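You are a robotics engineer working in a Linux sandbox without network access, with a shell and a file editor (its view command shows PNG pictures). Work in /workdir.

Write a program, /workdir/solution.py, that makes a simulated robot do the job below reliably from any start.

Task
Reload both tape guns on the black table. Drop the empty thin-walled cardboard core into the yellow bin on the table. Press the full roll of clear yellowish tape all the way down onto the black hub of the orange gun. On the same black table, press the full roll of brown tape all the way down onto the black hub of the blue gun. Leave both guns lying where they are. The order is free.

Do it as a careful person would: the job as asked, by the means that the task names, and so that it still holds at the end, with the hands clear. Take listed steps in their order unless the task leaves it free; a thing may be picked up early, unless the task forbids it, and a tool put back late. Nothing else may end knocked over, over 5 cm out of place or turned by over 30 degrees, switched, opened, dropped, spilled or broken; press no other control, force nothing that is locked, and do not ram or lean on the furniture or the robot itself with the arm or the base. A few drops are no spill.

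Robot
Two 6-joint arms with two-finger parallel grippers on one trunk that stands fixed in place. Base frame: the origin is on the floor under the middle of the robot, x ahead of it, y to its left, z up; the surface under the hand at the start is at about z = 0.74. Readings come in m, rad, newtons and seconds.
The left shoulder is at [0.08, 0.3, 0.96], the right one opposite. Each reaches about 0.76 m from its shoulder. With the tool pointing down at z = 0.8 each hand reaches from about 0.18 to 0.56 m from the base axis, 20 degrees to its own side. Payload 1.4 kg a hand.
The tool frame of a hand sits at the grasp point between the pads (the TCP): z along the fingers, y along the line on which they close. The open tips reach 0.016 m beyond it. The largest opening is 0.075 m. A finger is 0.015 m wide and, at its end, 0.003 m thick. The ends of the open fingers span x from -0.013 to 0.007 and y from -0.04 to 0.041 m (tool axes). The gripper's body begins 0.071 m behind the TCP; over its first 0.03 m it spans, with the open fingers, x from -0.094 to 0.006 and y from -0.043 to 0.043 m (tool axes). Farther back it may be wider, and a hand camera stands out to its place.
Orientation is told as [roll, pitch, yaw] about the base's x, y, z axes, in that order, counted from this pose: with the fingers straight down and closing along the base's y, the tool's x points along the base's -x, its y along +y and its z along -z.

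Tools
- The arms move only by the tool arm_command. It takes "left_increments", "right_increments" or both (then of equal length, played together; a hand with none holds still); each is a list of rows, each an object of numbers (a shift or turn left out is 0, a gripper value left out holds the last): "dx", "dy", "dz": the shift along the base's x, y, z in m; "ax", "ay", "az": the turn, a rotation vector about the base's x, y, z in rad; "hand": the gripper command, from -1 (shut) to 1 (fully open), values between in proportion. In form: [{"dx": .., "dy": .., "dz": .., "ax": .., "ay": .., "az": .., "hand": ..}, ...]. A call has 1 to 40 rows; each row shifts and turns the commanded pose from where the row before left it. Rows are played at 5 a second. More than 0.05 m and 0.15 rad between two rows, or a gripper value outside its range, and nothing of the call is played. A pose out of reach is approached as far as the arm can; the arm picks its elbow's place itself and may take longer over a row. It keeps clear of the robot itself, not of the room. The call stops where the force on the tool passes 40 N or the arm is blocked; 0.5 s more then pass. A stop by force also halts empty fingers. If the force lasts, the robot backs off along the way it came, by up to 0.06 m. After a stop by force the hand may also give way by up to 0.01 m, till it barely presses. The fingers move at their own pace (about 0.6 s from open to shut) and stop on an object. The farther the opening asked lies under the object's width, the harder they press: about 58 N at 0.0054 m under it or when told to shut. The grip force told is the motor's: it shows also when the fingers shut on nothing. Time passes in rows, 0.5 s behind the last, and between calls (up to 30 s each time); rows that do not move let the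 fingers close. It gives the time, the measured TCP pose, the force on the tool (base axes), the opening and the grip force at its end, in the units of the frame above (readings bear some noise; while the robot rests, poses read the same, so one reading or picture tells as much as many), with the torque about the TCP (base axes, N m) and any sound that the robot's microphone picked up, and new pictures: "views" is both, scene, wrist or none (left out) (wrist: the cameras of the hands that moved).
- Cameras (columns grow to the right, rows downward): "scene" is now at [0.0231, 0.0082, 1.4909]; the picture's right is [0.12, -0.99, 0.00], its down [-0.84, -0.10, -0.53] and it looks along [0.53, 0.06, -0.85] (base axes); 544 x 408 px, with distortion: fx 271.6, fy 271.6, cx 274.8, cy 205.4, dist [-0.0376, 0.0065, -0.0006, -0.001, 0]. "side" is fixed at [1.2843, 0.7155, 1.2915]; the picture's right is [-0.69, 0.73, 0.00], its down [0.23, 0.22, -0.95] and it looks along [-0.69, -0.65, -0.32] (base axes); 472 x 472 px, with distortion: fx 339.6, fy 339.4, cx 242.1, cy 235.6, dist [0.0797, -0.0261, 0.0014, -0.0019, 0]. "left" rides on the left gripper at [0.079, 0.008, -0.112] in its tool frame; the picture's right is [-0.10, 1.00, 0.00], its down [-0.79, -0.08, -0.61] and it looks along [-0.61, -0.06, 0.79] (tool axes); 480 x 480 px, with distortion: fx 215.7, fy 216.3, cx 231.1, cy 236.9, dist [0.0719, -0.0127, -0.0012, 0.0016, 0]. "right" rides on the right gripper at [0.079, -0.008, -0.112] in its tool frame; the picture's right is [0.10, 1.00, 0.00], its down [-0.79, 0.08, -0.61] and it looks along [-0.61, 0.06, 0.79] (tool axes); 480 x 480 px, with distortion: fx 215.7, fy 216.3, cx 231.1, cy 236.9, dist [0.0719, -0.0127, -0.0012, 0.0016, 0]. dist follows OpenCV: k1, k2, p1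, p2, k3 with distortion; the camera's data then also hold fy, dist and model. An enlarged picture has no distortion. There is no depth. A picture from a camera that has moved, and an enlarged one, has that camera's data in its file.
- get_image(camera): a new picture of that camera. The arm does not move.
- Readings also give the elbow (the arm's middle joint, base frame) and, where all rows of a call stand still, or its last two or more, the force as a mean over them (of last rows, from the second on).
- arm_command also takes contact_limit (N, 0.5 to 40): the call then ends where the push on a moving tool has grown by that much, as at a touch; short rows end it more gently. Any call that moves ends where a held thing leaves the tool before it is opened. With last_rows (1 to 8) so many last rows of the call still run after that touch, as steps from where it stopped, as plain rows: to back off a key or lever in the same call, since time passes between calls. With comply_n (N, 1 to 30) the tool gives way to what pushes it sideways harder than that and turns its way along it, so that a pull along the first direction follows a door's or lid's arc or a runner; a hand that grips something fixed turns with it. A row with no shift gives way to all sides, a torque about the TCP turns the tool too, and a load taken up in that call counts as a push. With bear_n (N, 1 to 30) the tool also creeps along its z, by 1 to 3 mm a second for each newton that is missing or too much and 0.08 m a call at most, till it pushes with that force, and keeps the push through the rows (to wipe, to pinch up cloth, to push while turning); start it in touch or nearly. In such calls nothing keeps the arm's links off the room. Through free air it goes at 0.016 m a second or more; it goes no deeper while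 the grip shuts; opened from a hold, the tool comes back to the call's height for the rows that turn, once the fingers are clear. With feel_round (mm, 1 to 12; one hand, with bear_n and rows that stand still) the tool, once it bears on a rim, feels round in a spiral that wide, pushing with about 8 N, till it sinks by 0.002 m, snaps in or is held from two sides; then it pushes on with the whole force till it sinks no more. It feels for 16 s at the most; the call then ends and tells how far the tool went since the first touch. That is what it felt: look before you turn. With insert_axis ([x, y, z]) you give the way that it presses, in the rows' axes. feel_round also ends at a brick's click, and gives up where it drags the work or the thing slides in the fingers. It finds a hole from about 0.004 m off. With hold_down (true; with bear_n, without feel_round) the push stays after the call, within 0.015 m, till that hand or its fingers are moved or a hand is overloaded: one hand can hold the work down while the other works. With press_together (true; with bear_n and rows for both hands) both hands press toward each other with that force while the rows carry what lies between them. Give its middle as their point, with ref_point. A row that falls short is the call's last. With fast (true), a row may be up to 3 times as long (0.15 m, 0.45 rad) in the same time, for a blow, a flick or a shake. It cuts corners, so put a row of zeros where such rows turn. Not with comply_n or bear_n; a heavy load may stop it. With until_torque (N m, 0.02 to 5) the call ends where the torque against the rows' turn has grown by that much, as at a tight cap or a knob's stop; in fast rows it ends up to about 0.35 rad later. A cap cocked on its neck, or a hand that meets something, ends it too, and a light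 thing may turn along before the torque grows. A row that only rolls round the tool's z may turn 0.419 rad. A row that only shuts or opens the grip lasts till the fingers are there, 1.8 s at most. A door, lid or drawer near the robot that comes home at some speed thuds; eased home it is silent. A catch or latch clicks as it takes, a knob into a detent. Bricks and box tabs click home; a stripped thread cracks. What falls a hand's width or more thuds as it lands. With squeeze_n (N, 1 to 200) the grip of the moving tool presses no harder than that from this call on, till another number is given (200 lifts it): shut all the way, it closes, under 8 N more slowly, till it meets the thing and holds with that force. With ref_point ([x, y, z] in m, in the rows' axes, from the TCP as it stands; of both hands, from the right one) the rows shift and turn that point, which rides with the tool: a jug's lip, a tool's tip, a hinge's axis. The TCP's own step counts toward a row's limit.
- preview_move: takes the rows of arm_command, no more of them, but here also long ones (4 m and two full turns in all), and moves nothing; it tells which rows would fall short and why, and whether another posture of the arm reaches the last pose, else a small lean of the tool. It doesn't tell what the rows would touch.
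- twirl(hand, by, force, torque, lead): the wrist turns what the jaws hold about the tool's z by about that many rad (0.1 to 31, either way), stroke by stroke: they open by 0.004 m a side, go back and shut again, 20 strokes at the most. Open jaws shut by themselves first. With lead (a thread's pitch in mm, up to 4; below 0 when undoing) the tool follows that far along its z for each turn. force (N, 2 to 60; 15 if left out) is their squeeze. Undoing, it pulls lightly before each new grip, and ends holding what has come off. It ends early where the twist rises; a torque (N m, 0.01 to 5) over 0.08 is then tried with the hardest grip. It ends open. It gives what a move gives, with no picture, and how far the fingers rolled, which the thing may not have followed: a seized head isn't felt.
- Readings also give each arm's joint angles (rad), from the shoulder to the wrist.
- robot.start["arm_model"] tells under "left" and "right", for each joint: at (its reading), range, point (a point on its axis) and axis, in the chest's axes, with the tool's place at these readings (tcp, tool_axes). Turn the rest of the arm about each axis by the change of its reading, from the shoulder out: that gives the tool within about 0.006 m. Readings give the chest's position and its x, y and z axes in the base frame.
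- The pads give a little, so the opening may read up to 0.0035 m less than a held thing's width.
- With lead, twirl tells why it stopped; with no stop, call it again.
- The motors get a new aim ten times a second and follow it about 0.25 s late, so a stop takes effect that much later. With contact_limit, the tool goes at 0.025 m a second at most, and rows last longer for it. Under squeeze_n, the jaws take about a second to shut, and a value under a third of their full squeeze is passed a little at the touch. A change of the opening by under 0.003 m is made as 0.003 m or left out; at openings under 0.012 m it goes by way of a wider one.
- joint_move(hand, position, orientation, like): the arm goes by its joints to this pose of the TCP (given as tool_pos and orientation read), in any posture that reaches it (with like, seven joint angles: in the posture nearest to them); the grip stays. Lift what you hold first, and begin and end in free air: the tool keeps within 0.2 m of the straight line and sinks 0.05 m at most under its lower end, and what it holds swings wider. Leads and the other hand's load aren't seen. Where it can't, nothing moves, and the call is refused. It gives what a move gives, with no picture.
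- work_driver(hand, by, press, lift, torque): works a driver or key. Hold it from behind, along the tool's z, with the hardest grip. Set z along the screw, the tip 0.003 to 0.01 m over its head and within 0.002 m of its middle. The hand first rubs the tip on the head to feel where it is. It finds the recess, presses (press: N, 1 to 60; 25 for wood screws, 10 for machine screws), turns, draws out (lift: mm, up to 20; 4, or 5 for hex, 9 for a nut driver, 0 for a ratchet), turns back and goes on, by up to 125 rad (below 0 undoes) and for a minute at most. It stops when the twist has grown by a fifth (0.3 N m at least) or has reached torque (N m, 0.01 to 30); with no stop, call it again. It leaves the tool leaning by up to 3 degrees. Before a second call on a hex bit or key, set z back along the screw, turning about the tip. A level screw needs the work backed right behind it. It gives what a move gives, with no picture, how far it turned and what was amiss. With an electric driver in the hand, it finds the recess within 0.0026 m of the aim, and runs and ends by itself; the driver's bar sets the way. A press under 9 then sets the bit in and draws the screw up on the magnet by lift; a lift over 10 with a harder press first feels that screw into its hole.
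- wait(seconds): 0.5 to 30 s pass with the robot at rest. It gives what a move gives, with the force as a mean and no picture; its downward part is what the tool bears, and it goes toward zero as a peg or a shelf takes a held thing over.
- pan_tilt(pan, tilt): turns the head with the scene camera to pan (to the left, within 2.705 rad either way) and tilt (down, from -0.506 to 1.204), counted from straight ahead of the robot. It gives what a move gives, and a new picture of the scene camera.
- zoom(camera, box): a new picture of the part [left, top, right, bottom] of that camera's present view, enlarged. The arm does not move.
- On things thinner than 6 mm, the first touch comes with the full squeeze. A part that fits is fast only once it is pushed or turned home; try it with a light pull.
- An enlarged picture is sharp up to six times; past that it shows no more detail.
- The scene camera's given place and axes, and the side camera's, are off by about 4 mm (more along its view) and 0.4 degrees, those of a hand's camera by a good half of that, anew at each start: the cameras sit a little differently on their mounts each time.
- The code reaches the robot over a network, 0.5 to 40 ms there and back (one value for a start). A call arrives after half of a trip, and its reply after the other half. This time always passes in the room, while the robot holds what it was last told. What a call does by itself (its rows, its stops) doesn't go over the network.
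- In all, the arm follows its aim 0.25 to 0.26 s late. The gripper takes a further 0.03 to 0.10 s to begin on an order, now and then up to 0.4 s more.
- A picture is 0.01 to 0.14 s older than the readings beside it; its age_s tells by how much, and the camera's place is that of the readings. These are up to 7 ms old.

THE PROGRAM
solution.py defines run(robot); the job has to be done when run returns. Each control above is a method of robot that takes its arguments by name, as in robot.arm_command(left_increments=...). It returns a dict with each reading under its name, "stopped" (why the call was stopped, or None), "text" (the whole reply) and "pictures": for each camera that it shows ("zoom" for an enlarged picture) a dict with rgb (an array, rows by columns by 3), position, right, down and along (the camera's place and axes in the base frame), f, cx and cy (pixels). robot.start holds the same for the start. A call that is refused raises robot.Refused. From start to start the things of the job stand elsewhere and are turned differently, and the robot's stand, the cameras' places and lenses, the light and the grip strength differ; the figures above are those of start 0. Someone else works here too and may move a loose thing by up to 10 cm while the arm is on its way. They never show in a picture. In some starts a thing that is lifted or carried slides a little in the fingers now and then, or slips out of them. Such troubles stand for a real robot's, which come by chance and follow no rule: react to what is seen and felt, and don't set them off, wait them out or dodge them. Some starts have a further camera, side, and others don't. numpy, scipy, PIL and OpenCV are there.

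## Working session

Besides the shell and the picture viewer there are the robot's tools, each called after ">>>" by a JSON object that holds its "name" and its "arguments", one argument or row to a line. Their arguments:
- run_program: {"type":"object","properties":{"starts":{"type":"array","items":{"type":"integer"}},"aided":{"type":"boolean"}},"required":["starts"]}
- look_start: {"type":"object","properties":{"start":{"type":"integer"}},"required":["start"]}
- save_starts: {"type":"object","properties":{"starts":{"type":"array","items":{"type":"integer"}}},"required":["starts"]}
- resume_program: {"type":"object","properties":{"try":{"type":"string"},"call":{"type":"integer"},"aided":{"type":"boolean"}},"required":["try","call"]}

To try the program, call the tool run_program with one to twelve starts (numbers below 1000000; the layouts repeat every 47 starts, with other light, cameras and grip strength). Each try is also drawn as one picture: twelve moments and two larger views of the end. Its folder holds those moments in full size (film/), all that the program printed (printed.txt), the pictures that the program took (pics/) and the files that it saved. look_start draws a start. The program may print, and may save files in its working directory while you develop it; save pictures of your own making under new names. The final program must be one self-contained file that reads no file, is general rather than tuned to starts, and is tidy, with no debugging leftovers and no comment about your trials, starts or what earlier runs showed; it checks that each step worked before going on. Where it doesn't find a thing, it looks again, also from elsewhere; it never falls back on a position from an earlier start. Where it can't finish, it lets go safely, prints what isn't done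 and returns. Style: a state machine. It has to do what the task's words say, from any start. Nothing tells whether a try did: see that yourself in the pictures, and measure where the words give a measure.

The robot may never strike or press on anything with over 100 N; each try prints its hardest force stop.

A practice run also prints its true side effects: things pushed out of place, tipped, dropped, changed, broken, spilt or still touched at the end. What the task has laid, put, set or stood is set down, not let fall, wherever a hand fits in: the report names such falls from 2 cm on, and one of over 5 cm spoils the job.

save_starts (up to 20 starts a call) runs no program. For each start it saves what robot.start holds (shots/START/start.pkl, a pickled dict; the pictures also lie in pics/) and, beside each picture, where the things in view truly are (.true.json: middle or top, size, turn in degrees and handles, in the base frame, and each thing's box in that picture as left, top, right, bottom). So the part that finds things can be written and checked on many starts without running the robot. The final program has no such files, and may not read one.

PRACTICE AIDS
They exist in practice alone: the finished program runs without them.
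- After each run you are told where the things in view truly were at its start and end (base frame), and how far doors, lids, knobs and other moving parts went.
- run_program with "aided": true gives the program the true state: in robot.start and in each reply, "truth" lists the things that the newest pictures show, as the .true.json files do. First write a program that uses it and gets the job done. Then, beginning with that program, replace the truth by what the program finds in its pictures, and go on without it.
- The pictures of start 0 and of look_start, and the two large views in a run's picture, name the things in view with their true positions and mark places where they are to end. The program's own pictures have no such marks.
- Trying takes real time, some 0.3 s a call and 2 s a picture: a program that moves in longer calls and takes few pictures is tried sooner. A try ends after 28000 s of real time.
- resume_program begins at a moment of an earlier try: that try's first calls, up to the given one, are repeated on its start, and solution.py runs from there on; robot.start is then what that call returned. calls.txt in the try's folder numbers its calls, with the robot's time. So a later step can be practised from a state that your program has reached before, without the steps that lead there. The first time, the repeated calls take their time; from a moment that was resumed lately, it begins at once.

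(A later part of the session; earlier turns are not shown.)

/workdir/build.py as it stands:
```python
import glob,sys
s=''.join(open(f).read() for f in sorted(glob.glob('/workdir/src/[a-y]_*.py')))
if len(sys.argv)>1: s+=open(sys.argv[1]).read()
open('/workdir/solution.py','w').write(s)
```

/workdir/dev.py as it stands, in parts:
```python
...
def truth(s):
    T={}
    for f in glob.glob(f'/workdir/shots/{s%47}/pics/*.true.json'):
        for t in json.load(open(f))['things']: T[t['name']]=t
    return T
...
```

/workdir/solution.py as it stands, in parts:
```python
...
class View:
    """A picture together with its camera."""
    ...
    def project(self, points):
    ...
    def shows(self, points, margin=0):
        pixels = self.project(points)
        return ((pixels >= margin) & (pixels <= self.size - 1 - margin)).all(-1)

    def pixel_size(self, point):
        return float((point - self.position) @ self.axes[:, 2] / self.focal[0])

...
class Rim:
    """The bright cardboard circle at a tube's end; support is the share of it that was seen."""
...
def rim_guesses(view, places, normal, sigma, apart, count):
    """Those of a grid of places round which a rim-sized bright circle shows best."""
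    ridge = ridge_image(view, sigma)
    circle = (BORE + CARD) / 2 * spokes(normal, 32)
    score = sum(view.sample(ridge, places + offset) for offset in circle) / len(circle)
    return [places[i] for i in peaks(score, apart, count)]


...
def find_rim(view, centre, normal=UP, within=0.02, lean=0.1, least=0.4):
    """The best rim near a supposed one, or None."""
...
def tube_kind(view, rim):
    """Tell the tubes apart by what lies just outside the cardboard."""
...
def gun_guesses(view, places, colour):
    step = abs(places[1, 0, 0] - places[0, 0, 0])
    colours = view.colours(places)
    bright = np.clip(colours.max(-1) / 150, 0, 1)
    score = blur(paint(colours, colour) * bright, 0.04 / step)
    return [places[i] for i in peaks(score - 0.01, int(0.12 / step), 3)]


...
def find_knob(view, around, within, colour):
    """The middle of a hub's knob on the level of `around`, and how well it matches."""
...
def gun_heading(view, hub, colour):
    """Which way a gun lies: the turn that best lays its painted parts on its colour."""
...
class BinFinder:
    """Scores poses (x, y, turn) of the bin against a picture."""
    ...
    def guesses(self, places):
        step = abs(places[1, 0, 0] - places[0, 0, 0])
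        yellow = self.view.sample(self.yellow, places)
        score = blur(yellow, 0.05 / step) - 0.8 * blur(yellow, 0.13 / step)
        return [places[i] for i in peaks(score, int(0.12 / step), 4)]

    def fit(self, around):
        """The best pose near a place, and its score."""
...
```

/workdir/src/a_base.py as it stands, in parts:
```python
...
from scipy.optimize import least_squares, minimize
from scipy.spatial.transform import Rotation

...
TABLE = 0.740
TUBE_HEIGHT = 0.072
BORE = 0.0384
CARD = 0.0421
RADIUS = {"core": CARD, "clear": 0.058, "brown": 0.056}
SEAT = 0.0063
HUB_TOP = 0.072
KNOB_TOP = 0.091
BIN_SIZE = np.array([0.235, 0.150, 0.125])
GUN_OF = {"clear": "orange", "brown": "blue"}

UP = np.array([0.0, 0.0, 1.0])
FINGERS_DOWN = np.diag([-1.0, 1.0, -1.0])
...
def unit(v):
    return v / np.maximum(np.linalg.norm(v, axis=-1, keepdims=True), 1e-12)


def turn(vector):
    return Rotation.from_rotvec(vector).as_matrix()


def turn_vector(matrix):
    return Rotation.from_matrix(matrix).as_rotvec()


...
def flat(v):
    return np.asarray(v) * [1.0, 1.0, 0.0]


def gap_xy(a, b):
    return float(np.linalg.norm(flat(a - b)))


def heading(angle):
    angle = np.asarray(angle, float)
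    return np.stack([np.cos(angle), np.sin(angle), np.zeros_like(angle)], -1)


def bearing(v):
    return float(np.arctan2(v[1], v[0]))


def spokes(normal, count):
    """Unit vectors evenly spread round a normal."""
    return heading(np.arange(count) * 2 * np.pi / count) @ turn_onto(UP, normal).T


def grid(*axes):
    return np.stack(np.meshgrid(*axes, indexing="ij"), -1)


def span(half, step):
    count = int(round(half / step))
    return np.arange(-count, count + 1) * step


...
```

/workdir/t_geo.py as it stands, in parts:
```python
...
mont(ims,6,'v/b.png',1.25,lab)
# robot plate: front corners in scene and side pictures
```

```bash
cd /workdir; cat > src/d_arm.py <<'E'

# ---------------------------------------------------------------- the arms

class Setback(Exception):
    """A step did not go as planned."""


def tool_axes(yaw, pitch):
    """Tool axes for fingers that close level and lean forward by pitch along a heading."""
    yaw, pitch = np.broadcast_arrays(yaw, pitch)
    ahead, cos, sin = heading(yaw), np.cos(pitch)[..., None], np.sin(pitch)[..., None]
    return np.stack([-cos * ahead - sin * UP, np.cross(UP, ahead), sin * ahead - cos * UP], -1)


def apply(axes, vector):
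    return (axes @ np.asarray(vector)[..., None])[..., 0]


class Linkage:
    """Closed-form kinematics of an arm, in the angles swing, shoulder, elbow, bend, lean, roll."""

    def __init__(self, model, chest):
        joints = [0, 1, 3, 4, 5, 6]
        point = np.array(model["point"])[joints] + chest
        axis = unit(np.array(model["axis"])[joints])
        tcp, axes = np.array(model["tcp"]) + chest, np.array(model["tool_axes"]).T
        wrist = point[5] + axis[5] * ((point[4] - point[5]) @ axis[5])
        self.base = np.array([point[0, 0], point[0, 1], point[1, 2]])
        self.offset = gap_xy(point[1], point[0])
        self.upper, self.fore, self.link = np.linalg.norm(np.diff([*point[1:4], wrist], axis=0), axis=1)
        self.wrist = (wrist - tcp) @ axes
        now = self.angles(tcp, axes)
        sense = []
        for i in range(6):
            nudge = turn(0.01 * axis[i])
            sense.append(np.sign(self.angles(point[i] + nudge @ (tcp - point[i]), nudge @ axes)[i] - now[i]))
        ranges = np.array(model["range"])[joints] - np.array(model["at"])[joints, None]
        self.low, self.high = np.sort(now[:, None] + np.array(sense)[:, None] * ranges, axis=1).T
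        self.low[2] = max(self.low[2], 0.2)

    def angles(self, position, axes):
        wrist = position + apply(axes, self.wrist) - self.base
        swing = np.arctan2(wrist[..., 1], wrist[..., 0])
        ahead, fingers = heading(swing), axes[..., 2]
        pitch = np.arctan2((fingers * ahead).sum(-1), -fingers[..., 2])
        lean = np.arcsin(np.clip((fingers * np.cross(UP, ahead)).sum(-1), -1, 1))
        out = np.hypot(wrist[..., 0], wrist[..., 1]) - self.offset - self.link * np.sin(pitch)
        rise = wrist[..., 2] + self.link * np.cos(pitch)
        cosine = (out ** 2 + rise ** 2 - self.upper ** 2 - self.fore ** 2) / (2 * self.upper * self.fore)
        elbow = np.arccos(np.clip(cosine, -1, 1)) - np.maximum(cosine - 1, 0)
        shoulder = np.arctan2(out, rise) - np.arctan2(self.fore * np.sin(elbow), self.upper + self.fore * np.cos(elbow))
        back = tool_axes(swing, pitch)[..., 0]
        roll = np.arctan2((axes[..., 0] * np.cross(fingers, back)).sum(-1), (axes[..., 0] * back).sum(-1))
        return np.stack([swing, shoulder, elbow, np.pi - pitch - shoulder - elbow, lean, roll], -1)

    def joints(self, angles):
        """Places of the shoulder, the elbow, the forearm's end and the wrist."""
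        ahead = heading(angles[..., 0])
        slopes = np.cumsum(angles[..., 1:4], -1)[..., None]
        links = np.array([self.upper, self.fore, self.link])[:, None] * (np.sin(slopes) * ahead[..., None, :] + np.cos(slopes) * UP)
        shoulder = (self.base + self.offset * ahead)[..., None, :]
        return np.concatenate([shoulder, shoulder + np.cumsum(links, -2)], -2)

    def pose(self, angles):
        level = tool_axes(angles[..., 0], np.pi - angles[..., 1:4].sum(-1))
        axes = level @ Rotation.from_euler("XZ", angles[..., 4:] * [-1, 1]).as_matrix()
        return self.joints(angles)[..., 3, :] - apply(axes, self.wrist), axes

    def slack(self, position, axes):
        """How far the joint nearest to its end is from it; below zero the pose is out of reach."""
        angles = self.angles(position, axes)
        return np.minimum(angles - self.low, self.high - angles).min(-1)


@dataclass
class Load:
    """A tube in the fingers: its rim's centre and normal in the tool's axes."""
    kind: str
    centre: np.ndarray
    normal: np.ndarray

    def rim(self, position, axes):
        return Rim(position + apply(axes, self.centre), apply(axes, self.normal))

    def balls(self):
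        out, size = spokes(self.normal, 12), 0.012
        rings = [self.centre - depth * self.normal + (RADIUS[self.kind] - size) * out for depth in (size, TUBE_HEIGHT - size)]
        rings.append(self.centre - (TUBE_HEIGHT - size) * self.normal + 0.02 * out[::3])
        return np.pad(np.concatenate(rings), ((0, 0), (0, 1)), constant_values=size)


def hand_balls(opening):
    """Balls (x, y, z, radius) that fill the gripper and its camera, in the tool's axes."""
    finger = [(0.003, 0.002, 0.012, 0.004), (-0.006, 0.002, 0.012, 0.004), (0.001, 0.004, -0.006, 0.006),
              (-0.014, 0.003, -0.006, 0.005), (-0.001, 0.008, -0.026, 0.009), (-0.024, 0.006, -0.026, 0.008),
              (-0.004, 0.012, -0.047, 0.012), (-0.04, 0.01, -0.047, 0.012), (-0.006, 0.016, -0.068, 0.014),
              (-0.045, 0.014, -0.068, 0.014), (-0.084, 0.008, -0.068, 0.011)]
    fingers = [(x, side * (opening / 2 + y), z, r) for side in (1, -1) for x, y, z, r in finger]
    body = [(x, y, -0.09, 0.022) for x in (-0.015, -0.045, -0.075) for y in (-0.024, 0.024)]
    wrist = [(-0.044, 0, -0.13, 0.034), (-0.044, 0, -0.17, 0.04)]
    camera = [(0.02, 0, -0.126, 0.01), (0.05, 0, -0.124, 0.01), (0.085, 0, -0.12, 0.026)]
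    return np.array(fingers + body + wrist + camera)


class Arm:
    """One arm: what it was last told, what it reads, and its moves."""

    def __init__(self, link, name):
        self.link, self.name = link, name
        self.linkage = Linkage(link.reply["arm_model"][name], np.array(link.reply["chest position"]))
        self.load = None
        self.opening = OPEN
        self.told = self.pose
        self.lead = np.zeros(6)
        outward = np.sign(self.linkage.base[1]) * 1.45
        self.rest = flat(self.linkage.base) + 0.26 * heading(outward) + (TABLE + 0.235) * UP, tool_axes(outward, 0.0)

    @property
    def pose(self):
        reply = self.link.reply
        axes = Rotation.from_euler("xyz", reply[self.name + "_orientation"]).as_matrix() @ FINGERS_DOWN
        return np.array(reply[self.name + "_tool_pos"], float), axes

    @property
    def gap(self):
        return self.link.reply[self.name + "_finger_gap"]

    def balls(self, position, axes, opening, load=None):
        """The hand, and what it holds, as balls in the base frame."""
        local = hand_balls(opening) if load is None else np.vstack([hand_balls(opening), load.balls()])
        return position[..., None, :] + local[:, :3] @ np.swapaxes(axes, -1, -2), local[:, 3]

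    def play(self, poses, opening=None, still=0):
        """Send the tool through the poses, a row each, then stand for some rows."""
        rows, (position, axes) = [], self.told
        for next_position, next_axes in poses:
            step = np.r_[next_position - position, turn_vector(next_axes @ axes.T)]
            parts = int(max(np.linalg.norm(step[:3]) / 0.049, np.linalg.norm(step[3:]) / 0.148)) + 1
            rows += [dict(zip(("dx", "dy", "dz", "ax", "ay", "az"), map(float, step / parts))) for _ in range(parts)]
            position, axes = next_position, next_axes
        rows += [{"dx": 0.0} for _ in range(still)]
        if opening is not None:
            rows[0]["hand"] = float(np.clip(2 * opening / OPEN - 1, -1, 1))
            self.opening = opening
        for first in range(0, len(rows), 40):
            reply = self.link.call("arm_command", **{self.name + "_increments": rows[first:first + 40]})
            if reply["stopped"] or "as far as the arm can" in reply["text"]:
                self.told, self.lead = self.pose, np.zeros(6)
                raise Setback(f"the {self.name} arm stopped: {reply['stopped'] or 'out of reach'}")
        self.told = position, axes

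    def line(self, position, axes, pace=0.02, opening=None, still=1):
        """Tell the tool a straight way to a pose."""
        start, start_axes = self.told
        spin = turn_vector(axes @ start_axes.T)
        count = int(max(np.linalg.norm(position - start) / pace, np.linalg.norm(spin) / 0.08)) + 1
        shares = np.arange(1, count + 1) / count
        self.play([(start + (position - start) * s, turn(spin * s) @ start_axes) for s in shares], opening, still)

    def steer(self, position, axes, pace=0.012):
        """Move to a pose, leading the soft joints by what they fell short the last time."""
        self.line(position + self.lead[:3], turn(self.lead[3:]) @ axes, pace)
        reached, reached_axes = self.pose
        miss = np.r_[position - reached, turn_vector(axes @ reached_axes.T)]
        limit = np.repeat([0.022, 0.08], 3)
        self.lead = np.clip(self.lead + miss, -limit, limit)
        return miss

    def grip(self, opening):
        self.play([], opening, still=4)


class Link:
    """The robot, with its newest readings."""

    def __init__(self, robot):
        self.robot, self.reply = robot, robot.start

    def call(self, name, **arguments):
        try:
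            reply = getattr(self.robot, name)(**arguments)
        except self.robot.Refused as refusal:
            raise Setback(f"{name} was refused: {refusal}") from refusal
        if "left_tool_pos" in reply:
            self.reply = reply
        return reply

E
cat > src/e_world.py <<'E'

# ---------------------------------------------------------------- the table

# Upright blocks (x0, y0, x1, y1, radius, height) in a gun's frame, whose origin is its hub.
HUB_BLOCKS = [(0, 0, 0, 0, 0.04, HUB_TOP), (0, 0, 0, 0, 0.012, 0.097)]
GUN_BLOCKS = [(0.086, 0.003, 0.086, -0.053, 0.006, 0.079), (0.035, -0.1, 0.062, -0.099, 0.021, 0.084),
              (0.08, -0.088, 0.1, -0.068, 0.006, 0.08), (0.1, -0.068, 0.118, -0.075, 0.004, 0.08),
              (0.02, -0.114, -0.025, -0.122, 0.003, 0.08), (0.105, -0.002, 0.198, 0.026, 0.021, 0.058)]
# The robot's own plate, arm feet and mast, in the base frame.
ROBOT_BLOCKS = [(0.06, -0.34, 0.06, 0.34, 0.107, 0.853), (0.147, -0.425, 0.147, 0.425, 0.02, 0.853),
                (0.06, 0.3, 0.06, 0.3, 0.055, 1.0), (0.06, -0.3, 0.06, -0.3, 0.055, 1.0), (0, 0, 0, 0, 0.05, 1.6)]


@dataclass
class Placed:
    """Where a gun's hub or the bin's middle stands on the table, and which way it lies."""
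    foot: np.ndarray
    heading: float

    def to_base(self, points):
        return self.foot + np.asarray(points, float) @ turn(self.heading * UP).T

    def to_own(self, points):
        return (points - self.foot) @ turn(self.heading * UP)

    def blocks(self, own):
        return [(*self.to_base([x0, y0, 0])[:2], *self.to_base([x1, y1, 0])[:2], radius, TABLE + height)
                for x0, y0, x1, y1, radius, height in own]


@dataclass
class World:
    """What was last seen of the things."""
    tubes: dict = field(default_factory=dict)
    guns: dict = field(default_factory=dict)
    bin: Placed = None

    def blocks(self, without=()):
        blocks = list(ROBOT_BLOCKS)
        for kind, rim in self.tubes.items():
            if kind not in without:
                top = rim.centre[2] + RADIUS[kind] * np.sin(rim.tilt)
                blocks.append((*rim.centre[:2], *rim.foot[:2], RADIUS[kind], top))
        for colour, gun in self.guns.items():
            blocks += gun.blocks(GUN_BLOCKS + ([] if colour in without else HUB_BLOCKS))
        if self.bin:
            x, y, height = BIN_SIZE / [2, 2, 1] - [0.003, 0.003, 0]
            corners = [(x, y), (-x, y), (-x, -y), (x, -y)]
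            blocks += self.bin.blocks([(*corners[i - 1], *corners[i], 0.004, height) for i in range(4)])
        return np.array(blocks)

    def clearance(self, centres, radii, without=()):
        """The least distance from sets of balls to the table and what stands on it."""
        x, y, z = np.moveaxis(centres, -1, 0)
        least = z - TABLE
        for x0, y0, x1, y1, radius, top in self.blocks(without):
            dx, dy = x1 - x0, y1 - y0
            share = np.clip(((x - x0) * dx + (y - y0) * dy) / (dx * dx + dy * dy + 1e-12), 0, 1)
            beside, above = np.hypot(x - x0 - share * dx, y - y0 - share * dy) - radius, z - top
            outside = np.hypot(np.maximum(beside, 0), np.maximum(above, 0))
            least = np.minimum(least, outside + np.minimum(np.maximum(beside, above), 0))
        return (least - radii).min(-1)

    def hub_under(self, rim):
        """The colour of the gun on whose hub a tube sits, if any."""
        return next((colour for colour, gun in self.guns.items() if gap_xy(rim.foot, gun.foot) < 0.02), None)


class Eyes:
    """The cameras. The head camera is levelled on the rims that stand on the table."""

    def __init__(self, link):
        self.link = link
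        self.shift, self.twist = np.zeros(3), np.eye(3)
        self.levelled = False
        self.whole = None

    def corrected(self, picture):
        view = View(picture)
        view.position, view.axes = view.position + view.axes @ self.shift, view.axes @ self.twist
        return view

    def aim(self, pan, tilt):
        self.whole = self.corrected(self.link.call("pan_tilt", pan=float(pan), tilt=float(tilt))["pictures"]["scene"])
        return self.whole

    def overview(self):
        self.whole = self.corrected(self.link.call("get_image", camera="scene")["pictures"]["scene"])
        return self.whole

    def close_up(self, point, half):
        """An enlarged head picture that shows at least `half` metres round a point."""
        size = self.whole.size
        box = size / size[1] * np.clip(half / self.whole.pixel_size(point), size[1] / 12, size[1] / 2)
        middle = np.clip(self.whole.project(point), box, size - box)
        corners = [int(round(v)) for v in np.r_[middle - box, middle + box]]
        return self.corrected(self.link.call("zoom", camera="scene", box=corners)["pictures"]["zoom"])

    def from_hand(self, arm):
        return View(self.link.call("get_image", camera=arm.name)["pictures"][arm.name])

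    def level(self, rims):
        """Find the head camera's error in height and tilt from rims known to stand on the table."""
        view = self.whole

        def misses(x):
            tilt = turn(np.r_[x[1:], 0])
            heights = [view.position[2] + x[0] + (tilt @ (rim.centre - view.position))[2] - TABLE - TUBE_HEIGHT for rim in rims]
            leans = np.ravel([(tilt @ rim.normal)[:2] for rim in rims])
            return np.r_[np.array(heights) / 0.0007, leans / 0.0025, x / [0.006, 0.008, 0.008]]

        x = least_squares(misses, np.zeros(3), x_scale=0.005, loss="soft_l1").x
        tilt = turn(np.r_[x[1:], 0])
        self.shift, self.twist = x[0] * view.axes[2], view.axes.T @ tilt @ view.axes
        for rim in rims:
            rim.centre, rim.normal = view.position + x[0] * UP + tilt @ (rim.centre - view.position), tilt @ rim.normal
        view.position, view.axes = view.position + x[0] * UP, tilt @ view.axes
        self.levelled = True

    @staticmethod
    def places(height, step):
        return grid(np.arange(0.15, 1.0, step), span(0.85, step), [TABLE + height])[:, :, 0]

    def find_tubes(self, wanted):
        found = {}
        for guess in rim_guesses(self.whole, self.places(TUBE_HEIGHT + 0.003, 0.0025), UP, 0.7, 15, len(RADIUS) + 3):
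            if wanted <= set(found):
                break
            view = self.close_up(guess, 0.09)
            rim = find_rim(view, guess, within=0.025, least=0.6)
            if rim and abs(rim.centre[2] - TABLE - TUBE_HEIGHT - 0.03) < 0.06:
                found.setdefault(tube_kind(view, rim), rim)
        upright = [rim for rim in found.values() if rim.tilt < 0.04 and abs(rim.foot[2] - TABLE) < 0.02]
        if upright and not self.levelled:
            self.level(upright)
        return found

    def knob_near(self, foot, colour, within=0.03):
        """A hub's foot from a close look at its knob, or None."""
        top = flat(foot) + (TABLE + KNOB_TOP) * UP
        view = self.close_up(top, within + 0.04)
        if within > 0.05:
            top, score = find_knob(view, top, within, colour)
            if score < KNOB_MATCH or not view.shows(top, 30):
                return None
            within = 0.006
        top, score = find_knob(view, top, within, colour)
        return top - KNOB_TOP * UP if score >= KNOB_MATCH else None

    def find_gun(self, colour, last=None):
        foot = self.knob_near(last.foot, colour) if last else None
        for guess in [] if foot is not None else gun_guesses(self.whole, self.places(0.05, 0.005), colour):
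            foot = self.knob_near(guess, colour, 0.16)
            if foot is not None:
                break
        return None if foot is None else Placed(foot, gun_heading(self.whole, foot, colour))

    def find_bin(self):
        finder = BinFinder(self.whole, TABLE)
        for guess in finder.guesses(self.places(0.07, 0.005)):
            pose, score = finder.fit(guess)
            if score >= BIN_MATCH:
                return Placed(np.r_[pose[:2], TABLE], pose[2])
        return None

E
cat > src/f_plan.py <<'E'

# ---------------------------------------------------------------- planning

TIP = np.array([0.007, 0.0, 0.016])
GRIP_DEPTH = 0.020
HOVER = 0.075
MOUNT_HEIGHTS = np.array([0.012, 0.06, 0.125])
YAWS = np.radians(np.arange(-120.0, 121.0, 10.0))


def wall(kind):
    return RADIUS[kind] - BORE


def nominal_load(kind, pitch, side):
    """Where an upright tube lies in a hand that takes its wall; side is where its middle is."""
    axes = tool_axes(0.0, pitch)
    middle = (RADIUS[kind] + BORE) / 2 - 0.001
    ahead = 0.0075 - 0.006 * np.tan(pitch)
    centre = axes @ TIP + [ahead, side * middle, GRIP_DEPTH]
    return Load(kind, centre @ axes, UP @ axes)


def pose_for(load, centre, axes):
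    return centre - apply(axes, load.centre), axes


def rate(arm, world, position, axes, opening, without, load=None):
    """The cost of poses for nearness to joint ends and obstacles; infinite where they won't do."""
    slack = arm.linkage.slack(position, axes)
    centres, radii = arm.balls(position, axes, opening, load)
    clear = world.clearance(centres, radii, without)
    joints = arm.linkage.joints(arm.linkage.angles(position, axes))
    upper = joints[..., 0, None, :] + np.linspace(0, 1, 6)[:, None] * (joints[..., 1, None, :] - joints[..., 0, None, :])
    camera = position + apply(axes, hand_balls(0.0)[-1, :3])
    clear = np.minimum(clear, np.linalg.norm(upper - camera[..., None, :], axis=-1).min(-1) - 0.075)
    cost = 4 * np.maximum(0.3 - slack, 0) + 100 * np.maximum(0.025 - clear, 0)
    return np.where((slack > 0.07) & (clear > 0.005), cost, np.inf)


def hidden_share(arm, eye, load, position, axes):
    """How much of a held rim the arm hides from the head camera."""
    centres, radii = arm.balls(position, axes, wall(load.kind))
    joints = arm.linkage.joints(arm.linkage.angles(position, axes))
    limbs = [joints[..., i, :] * (1 - s) + joints[..., i + 1, :] * s for i in (1, 2) for s in np.linspace(0, 1, 7 - 2 * i)]
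    centres = np.concatenate([centres, np.stack(limbs, -2)], -2) - eye
    radii = np.r_[radii, np.full(len(limbs), 0.045)]
    rim = position[..., None, :] + (load.centre + CARD * spokes(load.normal, 16)) @ np.swapaxes(axes, -1, -2) - eye
    along = unit(rim) @ np.swapaxes(centres, -1, -2)
    off = (centres ** 2).sum(-1)[..., None, :] - along ** 2
    return ((off < radii ** 2) & (along < np.linalg.norm(rim, axis=-1)[..., None])).any(-1).mean(-1)


def best_yaw(arm, world, load, pitch, centre, heights, opening, without, carried=False, eye=None):
    """The best heading of a hand that meets a tube's rim at some heights over a place."""
    yaws = bearing(centre - arm.linkage.base) + YAWS
    axes = np.repeat(tool_axes(yaws, pitch)[:, None], len(heights), 1)
    position, axes = pose_for(load, centre + np.multiply.outer(heights, UP), axes)
    cost = rate(arm, world, position, axes, opening, without, load if carried else None).max(1) + 0.3 * abs(YAWS)
    if eye is not None:
        cost += 8 * np.maximum(hidden_share(arm, eye, load, position, axes).max(1) - 0.25, 0)
    return cost.min(), yaws[cost.argmin()]


def plan_pick(arm, world, load, pitch, rim):
    heights = np.array([0.0, 0.035, HOVER, 0.11])
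    return best_yaw(arm, world, load, pitch, rim.centre, heights, wall(load.kind) + GRASP_PLAY, [load.kind])


def plan_mount(arm, world, load, pitch, eye):
    colour = GUN_OF[load.kind]
    centre = world.guns[colour].foot + (SEAT + TUBE_HEIGHT) * UP
    opening = wall(load.kind) + RELEASE_PLAY
    return best_yaw(arm, world, load, pitch, centre, MOUNT_HEIGHTS, opening, [load.kind, colour], eye=eye)


def plan_stand(arm, world, load, pitch, spot):
    centre = flat(spot) + (TABLE + TUBE_HEIGHT) * UP
    heights = np.array([0.0, 0.04, 0.11])
    return best_yaw(arm, world, load, pitch, centre, heights, wall(load.kind) + GRASP_PLAY, [load.kind])


def plan_drop(arm, world, load):
    """The best pose from which to let the core go into the bin, with its cost."""
    own = grid(np.arange(-0.05, 0.066, 0.015), span(0.014, 0.007), [0.0]).reshape(-1, 3)
    spots = world.bin.to_base(own)
    toward = bearing(world.bin.foot - arm.linkage.base)
    turns = grid(toward + span(0.6, 0.15), np.radians(np.arange(10.0, 91.0, 10.0))).reshape(-1, 2)
    axes = tool_axes(*turns.T)
    tilt = np.arccos(np.clip(apply(axes, load.normal)[:, 2], -1, 1))
    middle = load.centre - TUBE_HEIGHT / 2 * load.normal
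    above = TABLE + BIN_SIZE[2] + 0.08
    position = spots[:, None] - apply(axes, middle) + (above - TABLE) * UP
    spot, way = np.nonzero((arm.linkage.slack(position, axes) > 0.07) & (tilt < 1.15))
    if not len(spot):
        return np.inf, None
    position, axes = position[spot, way], axes[way]
    body = load.balls()
    inside = world.bin.to_own(position[:, None] + body[:, :3] @ np.swapaxes(axes, -1, -2))
    room = np.minimum(0.07 - abs(inside[..., 1]), np.minimum(0.108 - inside[..., 0], inside[..., 0] + 0.102)) - body[:, 3]
    room = room.min(1)
    cost = np.where(room > 0.008, 100 * np.maximum(0.03 - room, 0), np.inf) + 1.5 * tilt[way] ** 2 + 0.5 * abs(turns[way, 0] - toward)
    keep = np.argsort(cost)[:60]
    sinks = np.arange(0.0, 0.15, 0.02)
    position = position[keep, None] - np.multiply.outer(sinks, UP)
    axes = np.repeat(axes[keep, None], len(sinks), 1)
    on_way = np.maximum.accumulate(rate(arm, world, position, axes, DROP_OPENING, ["core"], load), 1)
    cost = cost[keep, None] + on_way + 10 * (sinks[-1] - sinks)
    best = np.unravel_index(cost.argmin(), cost.shape)
    return cost[best], (position[best], axes[best], sinks[best[1]])


def plan_press(arm, world, kind, rim):
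    """The best way to put both open fingertips on a roll's face: cost, axes, TCP from the rim."""
    ways = grid(bearing(rim.centre - arm.linkage.base) + YAWS, np.radians(np.arange(10.0, 66.0, 5.0)), [-1.0, 1.0]).reshape(-1, 3)
    axes = tool_axes(ways[:, 0], ways[:, 1])
    chord = 0.027 * ways[:, 2:] * heading(ways[:, 0])
    offset = chord - apply(axes, TIP)
    heights = np.array([-0.004, 0.03, HOVER])
    position = rim.centre + offset[:, None] + np.multiply.outer(heights, UP)
    stack = np.repeat(axes[:, None], len(heights), 1)
    cost = rate(arm, world, position, stack, OPEN, [kind, GUN_OF[kind]]).max(1)
    cost += np.where(arm.linkage.slack(position[:, 0] - 0.04 * UP, axes) > 0.05, 0, np.inf)
    cost += 0.5 * abs(ways[:, 0] - bearing(rim.centre - arm.linkage.base)) + 1.5 * abs(ways[:, 1] - 0.35)
    cost += 0.3 * (ways[:, 2] > 0) + 400 * chord @ flat(rim.normal)
    best = cost.argmin()
    return cost[best], axes[best], offset[best]


@dataclass
class Errand:
    """One tube's trip: which arm takes it how, and to where ("hub", "bin" or "table")."""
    cost: float
    arm: Arm
    load: Load
    pitch: float
    yaw: float
    goal: str
    spot: np.ndarray = None


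def holds(kind):
    """The ways to hold a tube, with what each costs."""
    best = 0.6 if kind == "core" else 0.4
    for pitch in np.radians(np.arange(0.0, 46.0 if kind == "core" else 61.0, 5.0)):
        for side in (1, -1):
            yield 1.5 * abs(pitch - best), pitch, nominal_load(kind, pitch, side)


def endings(arms, world, kind, eye):
    """Every arm and hold with which a tube could be brought home, with the cost of that."""
    found = []
    for arm in arms:
        for cost, pitch, load in holds(kind):
            cost += plan_drop(arm, world, load)[0] if kind == "core" else plan_mount(arm, world, load, pitch, eye)[0]
            if np.isfinite(cost):
                found.append((cost, arm, pitch, load))
    return sorted(found, key=lambda ending: ending[0])


def best_errand(world, rim, ways, goal):
    best = None
    for cost, arm, pitch, load in ways:
        if best and cost >= best.cost:
            break
        extra, yaw = plan_pick(arm, world, load, pitch, rim)
        if np.isfinite(extra) and (best is None or cost + extra < best.cost):
            best = Errand(cost + extra, arm, load, pitch, yaw, goal)
    return best


def free_spots(world, kind):
    """Places with room for a tube; they lie between things, so they are on the table."""
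    feet = [rim.foot for rim in world.tubes.values()] + [gun.foot for gun in world.guns.values()]
    feet += [gun.to_base([0.19, 0.025, 0]) for gun in world.guns.values()]
    hull = cv2.convexHull(np.array(feet, np.float32)[:, :2].copy())
    spots = grid(np.arange(0.2, 0.8, 0.03), span(0.7, 0.03), [TABLE + 0.03]).reshape(-1, 3)
    spots = spots[[cv2.pointPolygonTest(hull, (float(x), float(y)), True) > -0.01 for x, y, _ in spots]]
    ring = spots[:, None] + np.vstack([np.zeros(3), (RADIUS[kind] - 0.005) * spokes(UP, 12), 0.025 * spokes(UP, 6)])
    return spots[world.clearance(ring, 0.005, [kind]) > 0.02]


def plan_relay(arms, world, kind, ways):
    """A trip to a free place from which the tube can be brought home."""
    rim = world.tubes[kind]
    options = []
    for spot in free_spots(world, kind):
        onward = best_errand(world, Rim(flat(spot) + (TABLE + TUBE_HEIGHT) * UP, UP), ways[:3], None)
        if onward and gap_xy(spot, rim.centre) > 0.04:
            options.append((onward.cost + 2 * gap_xy(spot, rim.centre), spot))
    for _, spot in sorted(options, key=lambda option: option[0])[:8]:
        stands = [(cost + plan_stand(arm, world, load, pitch, spot)[0], arm, pitch, load)
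                  for arm in arms for cost, pitch, load in holds(kind)]
        errand = best_errand(world, rim, sorted((s for s in stands if np.isfinite(s[0])), key=lambda s: s[0]), "table")
        if errand:
            errand.spot = spot
            return errand
    return None


def plan_errand(arms, world, kind, eye, relay):
    ways = endings(arms, world, kind, eye)
    errand = best_errand(world, world.tubes[kind], ways, "bin" if kind == "core" else "hub")
    return plan_relay(arms, world, kind, ways) if relay and ways and errand is None else errand


def plan_way(arm, world, goal, without):
    """Poses from where the tool is told to be to a goal: up as far as needed, across, and down."""
    linkage, ends = arm.linkage, (arm.told, goal)
    wanted = 0.03 if arm.load else 0.025
    best = None
    for level in min(end[0][2] for end in ends) + np.arange(0.0, 0.25, 0.015):
        raised = []
        for position, axes in ends:
            steps = position + np.multiply.outer(np.linspace(0, max(level - position[2], 0), 12), UP)
            fine = np.minimum.accumulate(linkage.slack(steps, np.repeat(axes[None], 12, 0)) > 0.04)
            raised.append(linkage.angles(steps[max(fine.sum() - 1, 0)], axes))
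        path = linkage.pose(raised[0] + np.linspace(0, 1, 40)[:, None] * (raised[1] - raised[0]))
        clear = world.clearance(*arm.balls(*path, max(arm.gap, arm.opening), arm.load), without).min()
        if best is None or clear > best[0] + 0.002:
            best = clear, path
        if clear >= wanted:
            break
    if best[0] < 0.003:
        raise Setback(f"no free way for the {arm.name} arm")
    positions = np.vstack([ends[0][0], best[1][0], goal[0]])
    turns = Rotation.from_matrix([ends[0][1], *best[1][1], goal[1]])
    pace = 0.028 if arm.load else 0.04
    lengths = np.maximum(np.linalg.norm(np.diff(positions, axis=0), axis=1) / pace, (turns[1:] * turns[:-1].inv()).magnitude() / 0.12)
    times = np.r_[0, np.cumsum(lengths + 1e-6)]
    count = int(times[-1] * 1.15) + 2
    share = np.arange(1, count + 1) / count
    moments = np.minimum(times[-1] * (share - 0.5 * np.sin(2 * np.pi * share) / (2 * np.pi)), times[-1])
    return list(zip(np.stack([np.interp(moments, times, p) for p in positions.T], -1), Slerp(times, turns)(moments).as_matrix()))

E
python3 - <<'E'
import re
s=open('/workdir/src/a_base.py').read()
s=s.replace('import Rotation','import Rotation, Slerp').replace('KNOB_TOP = 0.091','KNOB_TOP = 0.0893')
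s=s.replace('UP = np.array','''# Openings of the gripper: the widest, and the play beside a wall when taking it and letting it go.
OPEN = 0.075
GRASP_PLAY = 0.026
RELEASE_PLAY = 0.016
DROP_OPENING = 0.03

# The least scores at which a knob and the bin count as found.
KNOB_MATCH = 0.58
BIN_MATCH = 0.95

UP = np.array''')
open('/workdir/src/a_base.py','w').write(s)
E
python3 build.py; cat > t_plan.py <<'E'
from solution import *
from dev import truth
import pickle,time,sys
np.set_printoptions(suppress=True,linewidth=200,precision=3)
class R: pass
N={'core':'empty tape core','clear':'clear tape roll','brown':'brown tape stock roll'}
def world(s):
    T=truth(s); w=World()
    for k,n in N.items(): w.tubes[k]=Rim(np.array(T[n]['centre'])+[0,0,0.036],UP)
    o=T['orange tape gun hub']; h=np.radians(o['yaw']+90)
    w.guns['orange']=Placed(np.r_[o['top'][:2],TABLE],h)
    w.guns['blue']=Placed(w.guns['orange'].to_base([0.063,0.2485,0]),h)
    w.bin=Placed(np.r_[T['parts bin']['centre'][:2],TABLE],np.radians(T['parts bin']['yaw']+90))
    return w
def setup(s):
    r=R(); r.start=pickle.load(open(f'shots/{s}/start.pkl','rb')); L=Link(r)
    return [Arm(L,'left'),Arm(L,'right')],world(s)
if __name__=='__main__':
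  for s in map(int,sys.argv[1:]):
    arms,w=setup(s)
    if s==0:
        for a in arms:
            p,Q=a.pose; an=a.linkage.angles(p,Q); print(an,a.linkage.low,a.linkage.high)
            Q=turn([0.3,-0.2,0.5])@Q; an=a.linkage.angles(p,Q); p2,Q2=a.linkage.pose(an[None]); print(abs(p2-p).max(),abs(Q2-Q).max(),a.linkage.slack(*a.rest))
    line='%2d'%s
    for k in N:
        t=time.time(); e=plan_errand(arms,w,k,np.array([0.023,0,1.49]),True)
        if e is None: line+=' | %s NONE'%k; continue
        side=np.sign(e.load.centre[1])
        line+=' | %s %s p%2.0f s%+d y%4.0f c%.1f %s'%(k,e.arm.name[0],np.degrees(e.pitch),side,np.degrees(e.yaw-bearing(w.tubes[k].centre-e.arm.linkage.base)),e.cost,e.goal if e.spot is None else e.spot)
        if k=='core':
            c,(p,Q,sink)=plan_drop(e.arm,w,e.load); line+=' pitch%.0f sink%.2f'%(np.degrees(np.arccos(-Q[2,2])),sink)
        else:
            seat=Rim(w.guns[GUN_OF[k]].foot+0.078*UP,UP); line+=' pr%.1f'%min(plan_press(a,w,k,seat)[0] for a in arms)
        line+=' %.1fs'%(time.time()-t)
    print(line)
E
python3 t_plan.py $(seq 0 46)
```

```text
[-0.002  0.466  1.385  1.286 -0.007  0.005] [-3.019 -1.536  0.2   -1.296 -1.536 -2.059] [2.583 2.06  2.814 1.776 1.536 2.06 ]
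1.1102230246251565e-16 3.3306690738754696e-16 0.23195227343636526
[ 0.005  0.469  1.385  1.285 -0.007 -0.003] [-2.583 -1.536  0.2   -1.296 -1.536 -2.06 ] [3.019 2.059 2.814 1.776 1.536 2.059]
1.1102230246251565e-16 2.220446049250313e-16 0.23168990544436174
 0 | core r p45 s+1 y   0 c2.8 bin pitch80 sink0.04 0.5s | clear r p25 s+1 y   0 c0.5 hub pr0.0 0.3s | brown l p25 s-1 y -40 c0.3 hub pr0.0 0.3s
 1 | core r p45 s+1 y  60 c1.2 bin pitch50 sink0.12 0.6s | clear r p20 s+1 y   0 c0.3 hub pr0.0 0.3s | brown l p25 s-1 y -30 c0.2 hub pr0.0 0.3s
 2 | core r p45 s+1 y  20 c2.1 bin pitch70 sink0.08 0.5s | clear r p25 s+1 y   0 c0.3 hub pr0.0 0.3s | brown l p25 s-1 y   0 c0.1 hub pr0.0 0.3s
 3 | core r p35 s-1 y  20 c1.5 bin pitch60 sink0.06 0.6s | clear r p25 s+1 y   0 c0.5 hub pr0.0 0.3s | brown l p20 s-1 y -40 c0.3 hub pr0.0 0.3s
 4 | core r p40 s-1 y -30 c2.7 bin pitch70 sink0.04 0.5s | clear r p30 s+1 y -10 c0.4 hub pr0.0 0.3s | brown l p25 s-1 y   0 c0.1 hub pr0.0 0.3s
 5 | core r p40 s+1 y  20 c2.8 bin pitch70 sink0.04 0.5s | clear r p25 s+1 y   0 c0.3 hub pr0.0 0.3s | brown l p25 s-1 y   0 c0.1 hub pr0.0 0.3s
 6 | core r p35 s-1 y   0 c1.5 bin pitch60 sink0.06 0.5s | clear r p25 s+1 y   0 c0.2 hub pr0.0 0.3s | brown l p25 s-1 y   0 c0.1 hub pr0.0 0.3s
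 7 | core r p40 s+1 y  40 c1.1 bin pitch40 sink0.08 0.5s | clear r p25 s+1 y   0 c0.3 hub pr0.0 0.3s | brown l p25 s-1 y   0 c0.1 hub pr0.0 0.3s
 8 | core r p40 s+1 y  20 c1.7 bin pitch70 sink0.06 0.5s | clear r p25 s+1 y   0 c0.7 hub pr0.0 0.3s | brown l p25 s-1 y   0 c0.1 hub pr0.0 0.3s
 9 | core r p35 s+1 y  30 c1.7 bin pitch50 sink0.10 0.5s | clear r p25 s+1 y   0 c0.3 hub pr0.0 0.3s | brown l p20 s-1 y   0 c0.1 hub pr0.0 0.3s
10 | core r p40 s+1 y  40 c1.8 bin pitch70 sink0.06 0.5s | clear r p25 s+1 y   0 c0.7 hub pr0.0 0.3s | brown l p25 s-1 y   0 c0.1 hub pr0.0 0.3s
11 | core r p45 s-1 y -50 c1.4 bin pitch50 sink0.08 0.5s | clear r p25 s-1 y -40 c0.5 hub pr0.0 0.3s | brown l p40 s-1 y  10 c0.5 [0.59 0.09 0.77] pr0.7 0.8s
12 | core r p45 s+1 y  30 c2.1 bin pitch60 sink0.10 0.5s | clear r p25 s+1 y   0 c0.2 hub pr0.0 0.3s | brown l p25 s-1 y   0 c0.1 hub pr0.0 0.3s
13 | core r p45 s+1 y   0 c2.2 bin pitch70 sink0.04 0.5s | clear r p25 s+1 y   0 c0.7 hub pr0.0 0.3s | brown l p20 s-1 y   0 c0.1 hub pr0.0 0.3s
14 | core r p45 s+1 y  40 c1.2 bin pitch50 sink0.12 0.5s | clear r p25 s-1 y -10 c0.3 hub pr0.0 0.3s | brown r p50 s+1 y -30 c2.1 hub pr0.7 0.3s
15 | core r p40 s+1 y  30 c1.9 bin pitch70 sink0.06 0.5s | clear r p25 s+1 y   0 c0.7 hub pr0.0 0.3s | brown l p25 s-1 y   0 c0.1 hub pr0.0 0.3s
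16 | core r p40 s+1 y  30 c1.8 bin pitch60 sink0.08 0.5s | clear r p25 s+1 y   0 c0.2 hub pr0.0 0.3s | brown l p25 s-1 y   0 c0.1 hub pr0.0 0.3s
17 | core r p45 s+1 y  20 c2.4 bin pitch70 sink0.08 0.5s | clear r p25 s+1 y   0 c0.3 hub pr0.0 0.3s | brown l p15 s-1 y   0 c0.2 hub pr0.0 0.3s
18 | core r p45 s-1 y -50 c2.8 bin pitch70 sink0.04 0.5s | clear r p25 s+1 y   0 c0.2 hub pr0.0 0.3s | brown l p25 s-1 y   0 c0.1 hub pr0.0 0.3s
19 | core r p35 s-1 y -20 c2.4 bin pitch70 sink0.06 0.5s | clear r p25 s+1 y   0 c0.3 hub pr0.0 0.3s | brown l p25 s-1 y -50 c0.3 hub pr0.0 0.3s
20 | core r p45 s+1 y   0 c1.6 bin pitch70 sink0.06 0.5s | clear r p25 s+1 y   0 c0.5 hub pr0.0 0.3s | brown l p25 s-1 y   0 c0.1 hub pr0.0 0.3s
21 | core r p35 s+1 y  20 c1.7 bin pitch60 sink0.06 0.5s | clear r p25 s+1 y   0 c0.5 hub pr0.0 0.3s | brown l p20 s-1 y -40 c0.3 hub pr0.0 0.3s
22 | core r p35 s+1 y  20 c2.9 bin pitch70 sink0.04 0.5s | clear r p25 s+1 y   0 c0.3 hub pr0.0 0.3s | brown l p20 s-1 y -20 c0.2 hub pr0.0 0.3s
23 | core r p45 s-1 y -50 c2.2 bin pitch80 sink0.06 0.5s | clear r p25 s+1 y   0 c0.3 hub pr0.0 0.3s | brown l p25 s-1 y   0 c0.1 hub pr0.0 0.3s
24 | core r p45 s+1 y  20 c2.1 bin pitch60 sink0.10 0.5s | clear r p25 s+1 y   0 c0.7 hub pr0.0 0.3s | brown l p20 s-1 y   0 c0.1 hub pr0.0 0.3s
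25 | core r p45 s-1 y -40 c2.7 bin pitch70 sink0.04 0.5s | clear r p25 s+1 y   0 c0.2 hub pr0.0 0.3s | brown l p25 s-1 y   0 c0.1 hub pr0.0 0.3s
26 | core r p45 s+1 y  10 c1.1 bin pitch50 sink0.12 0.6s | clear r p25 s-1 y   0 c0.3 hub pr0.0 0.3s | brown l p25 s-1 y   0 c0.1 hub pr0.0 0.3s
27 | core r p35 s-1 y -40 c1.6 bin pitch60 sink0.06 0.5s | clear r p25 s+1 y   0 c0.2 hub pr0.0 0.3s | brown l p25 s-1 y   0 c0.1 hub pr0.0 0.3s
28 | core r p40 s+1 y  40 c1.8 bin pitch70 sink0.06 0.5s | clear r p25 s+1 y   0 c0.2 hub pr0.0 0.3s | brown l p25 s-1 y   0 c0.1 hub pr0.0 0.3s
29 | core r p35 s+1 y  10 c2.8 bin pitch70 sink0.06 0.5s | clear r p25 s+1 y   0 c0.3 hub pr0.0 0.3s | brown l p25 s-1 y   0 c0.1 hub pr0.0 0.3s
30 | core r p40 s+1 y  10 c2.0 bin pitch70 sink0.06 0.5s | clear r p25 s+1 y   0 c0.3 hub pr0.0 0.3s | brown l p25 s-1 y   0 c0.1 hub pr0.0 0.3s
31 | core r p45 s+1 y   0 c2.5 bin pitch70 sink0.04 0.5s | clear r p25 s+1 y   0 c0.7 hub pr0.0 0.3s | brown l p25 s-1 y   0 c0.1 hub pr0.0 0.3s
32 | core r p35 s+1 y  10 c1.4 bin pitch50 sink0.08 0.5s | clear r p25 s+1 y   0 c0.3 hub pr0.0 0.3s | brown l p25 s-1 y   0 c0.1 hub pr0.0 0.3s
33 | core r p35 s+1 y  30 c1.6 bin pitch60 sink0.06 0.5s | clear r p20 s+1 y   0 c0.3 hub pr0.0 0.3s | brown l p25 s-1 y   0 c0.1 hub pr0.0 0.3s
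34 | core r p45 s+1 y  50 c2.2 bin pitch60 sink0.10 0.5s | clear r p25 s+1 y   0 c0.7 hub pr0.0 0.3s | brown l p25 s-1 y   0 c0.1 hub pr0.0 0.3s
35 | core r p45 s+1 y  10 c1.8 bin pitch70 sink0.06 0.5s | clear r p25 s+1 y   0 c0.5 hub pr0.0 0.3s | brown l p25 s-1 y   0 c0.1 hub pr0.0 0.3s
36 | core r p35 s+1 y  20 c1.5 bin pitch60 sink0.06 0.5s | clear r p25 s+1 y   0 c0.2 hub pr0.0 0.3s | brown l p25 s-1 y   0 c0.1 hub pr0.0 0.3s
37 | core r p45 s+1 y  40 c2.1 bin pitch70 sink0.06 0.5s | clear r p25 s+1 y   0 c0.5 hub pr0.0 0.3s | brown l p25 s-1 y   0 c0.1 hub pr0.0 0.3s
38 | core r p45 s+1 y   0 c1.9 bin pitch60 sink0.10 0.6s | clear r p25 s+1 y   0 c0.5 hub pr0.0 0.3s | brown l p25 s-1 y   0 c0.1 hub pr0.0 0.3s
39 | core r p45 s+1 y  50 c1.3 bin pitch50 sink0.10 0.5s | clear r p25 s+1 y   0 c0.2 hub pr0.0 0.3s | brown l p25 s-1 y   0 c0.1 hub pr0.0 0.3s
40 | core r p40 s+1 y  20 c2.6 bin pitch70 sink0.04 0.5s | clear r p25 s+1 y   0 c0.3 hub pr0.0 0.3s | brown l p25 s-1 y   0 c0.1 hub pr0.0 0.3s
41 | core r p45 s+1 y  20 c3.0 bin pitch80 sink0.04 0.5s | clear r p25 s+1 y   0 c0.5 hub pr0.0 0.3s | brown l p25 s-1 y   0 c0.1 hub pr0.0 0.3s
42 | core r p45 s+1 y   0 c1.9 bin pitch60 sink0.08 0.5s | clear r p25 s+1 y   0 c0.7 hub pr0.0 0.3s | brown l p25 s-1 y   0 c0.1 hub pr0.0 0.3s
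43 | core r p45 s+1 y   0 c2.5 bin pitch70 sink0.04 0.5s | clear r p25 s+1 y   0 c0.3 hub pr0.0 0.3s | brown l p25 s-1 y   0 c0.1 hub pr0.0 0.3s
44 | core r p35 s+1 y  50 c1.2 bin pitch40 sink0.08 0.5s | clear r p25 s+1 y   0 c0.2 hub pr0.0 0.3s | brown l p25 s-1 y   0 c0.1 hub pr0.0 0.3s
45 | core r p45 s+1 y  60 c2.0 bin pitch60 sink0.08 0.5s | clear r p25 s+1 y   0 c0.2 hub pr0.0 0.3s | brown l p25 s-1 y   0 c0.1 hub pr0.0 0.3s
46 | core r p45 s+1 y  50 c1.7 bin pitch60 sink0.06 0.6s | clear r p25 s+1 y   0 c0.2 hub pr0.0 0.3s | brown l p30 s-1 y   0 c0.2 hub pr0.1 0.3s
```

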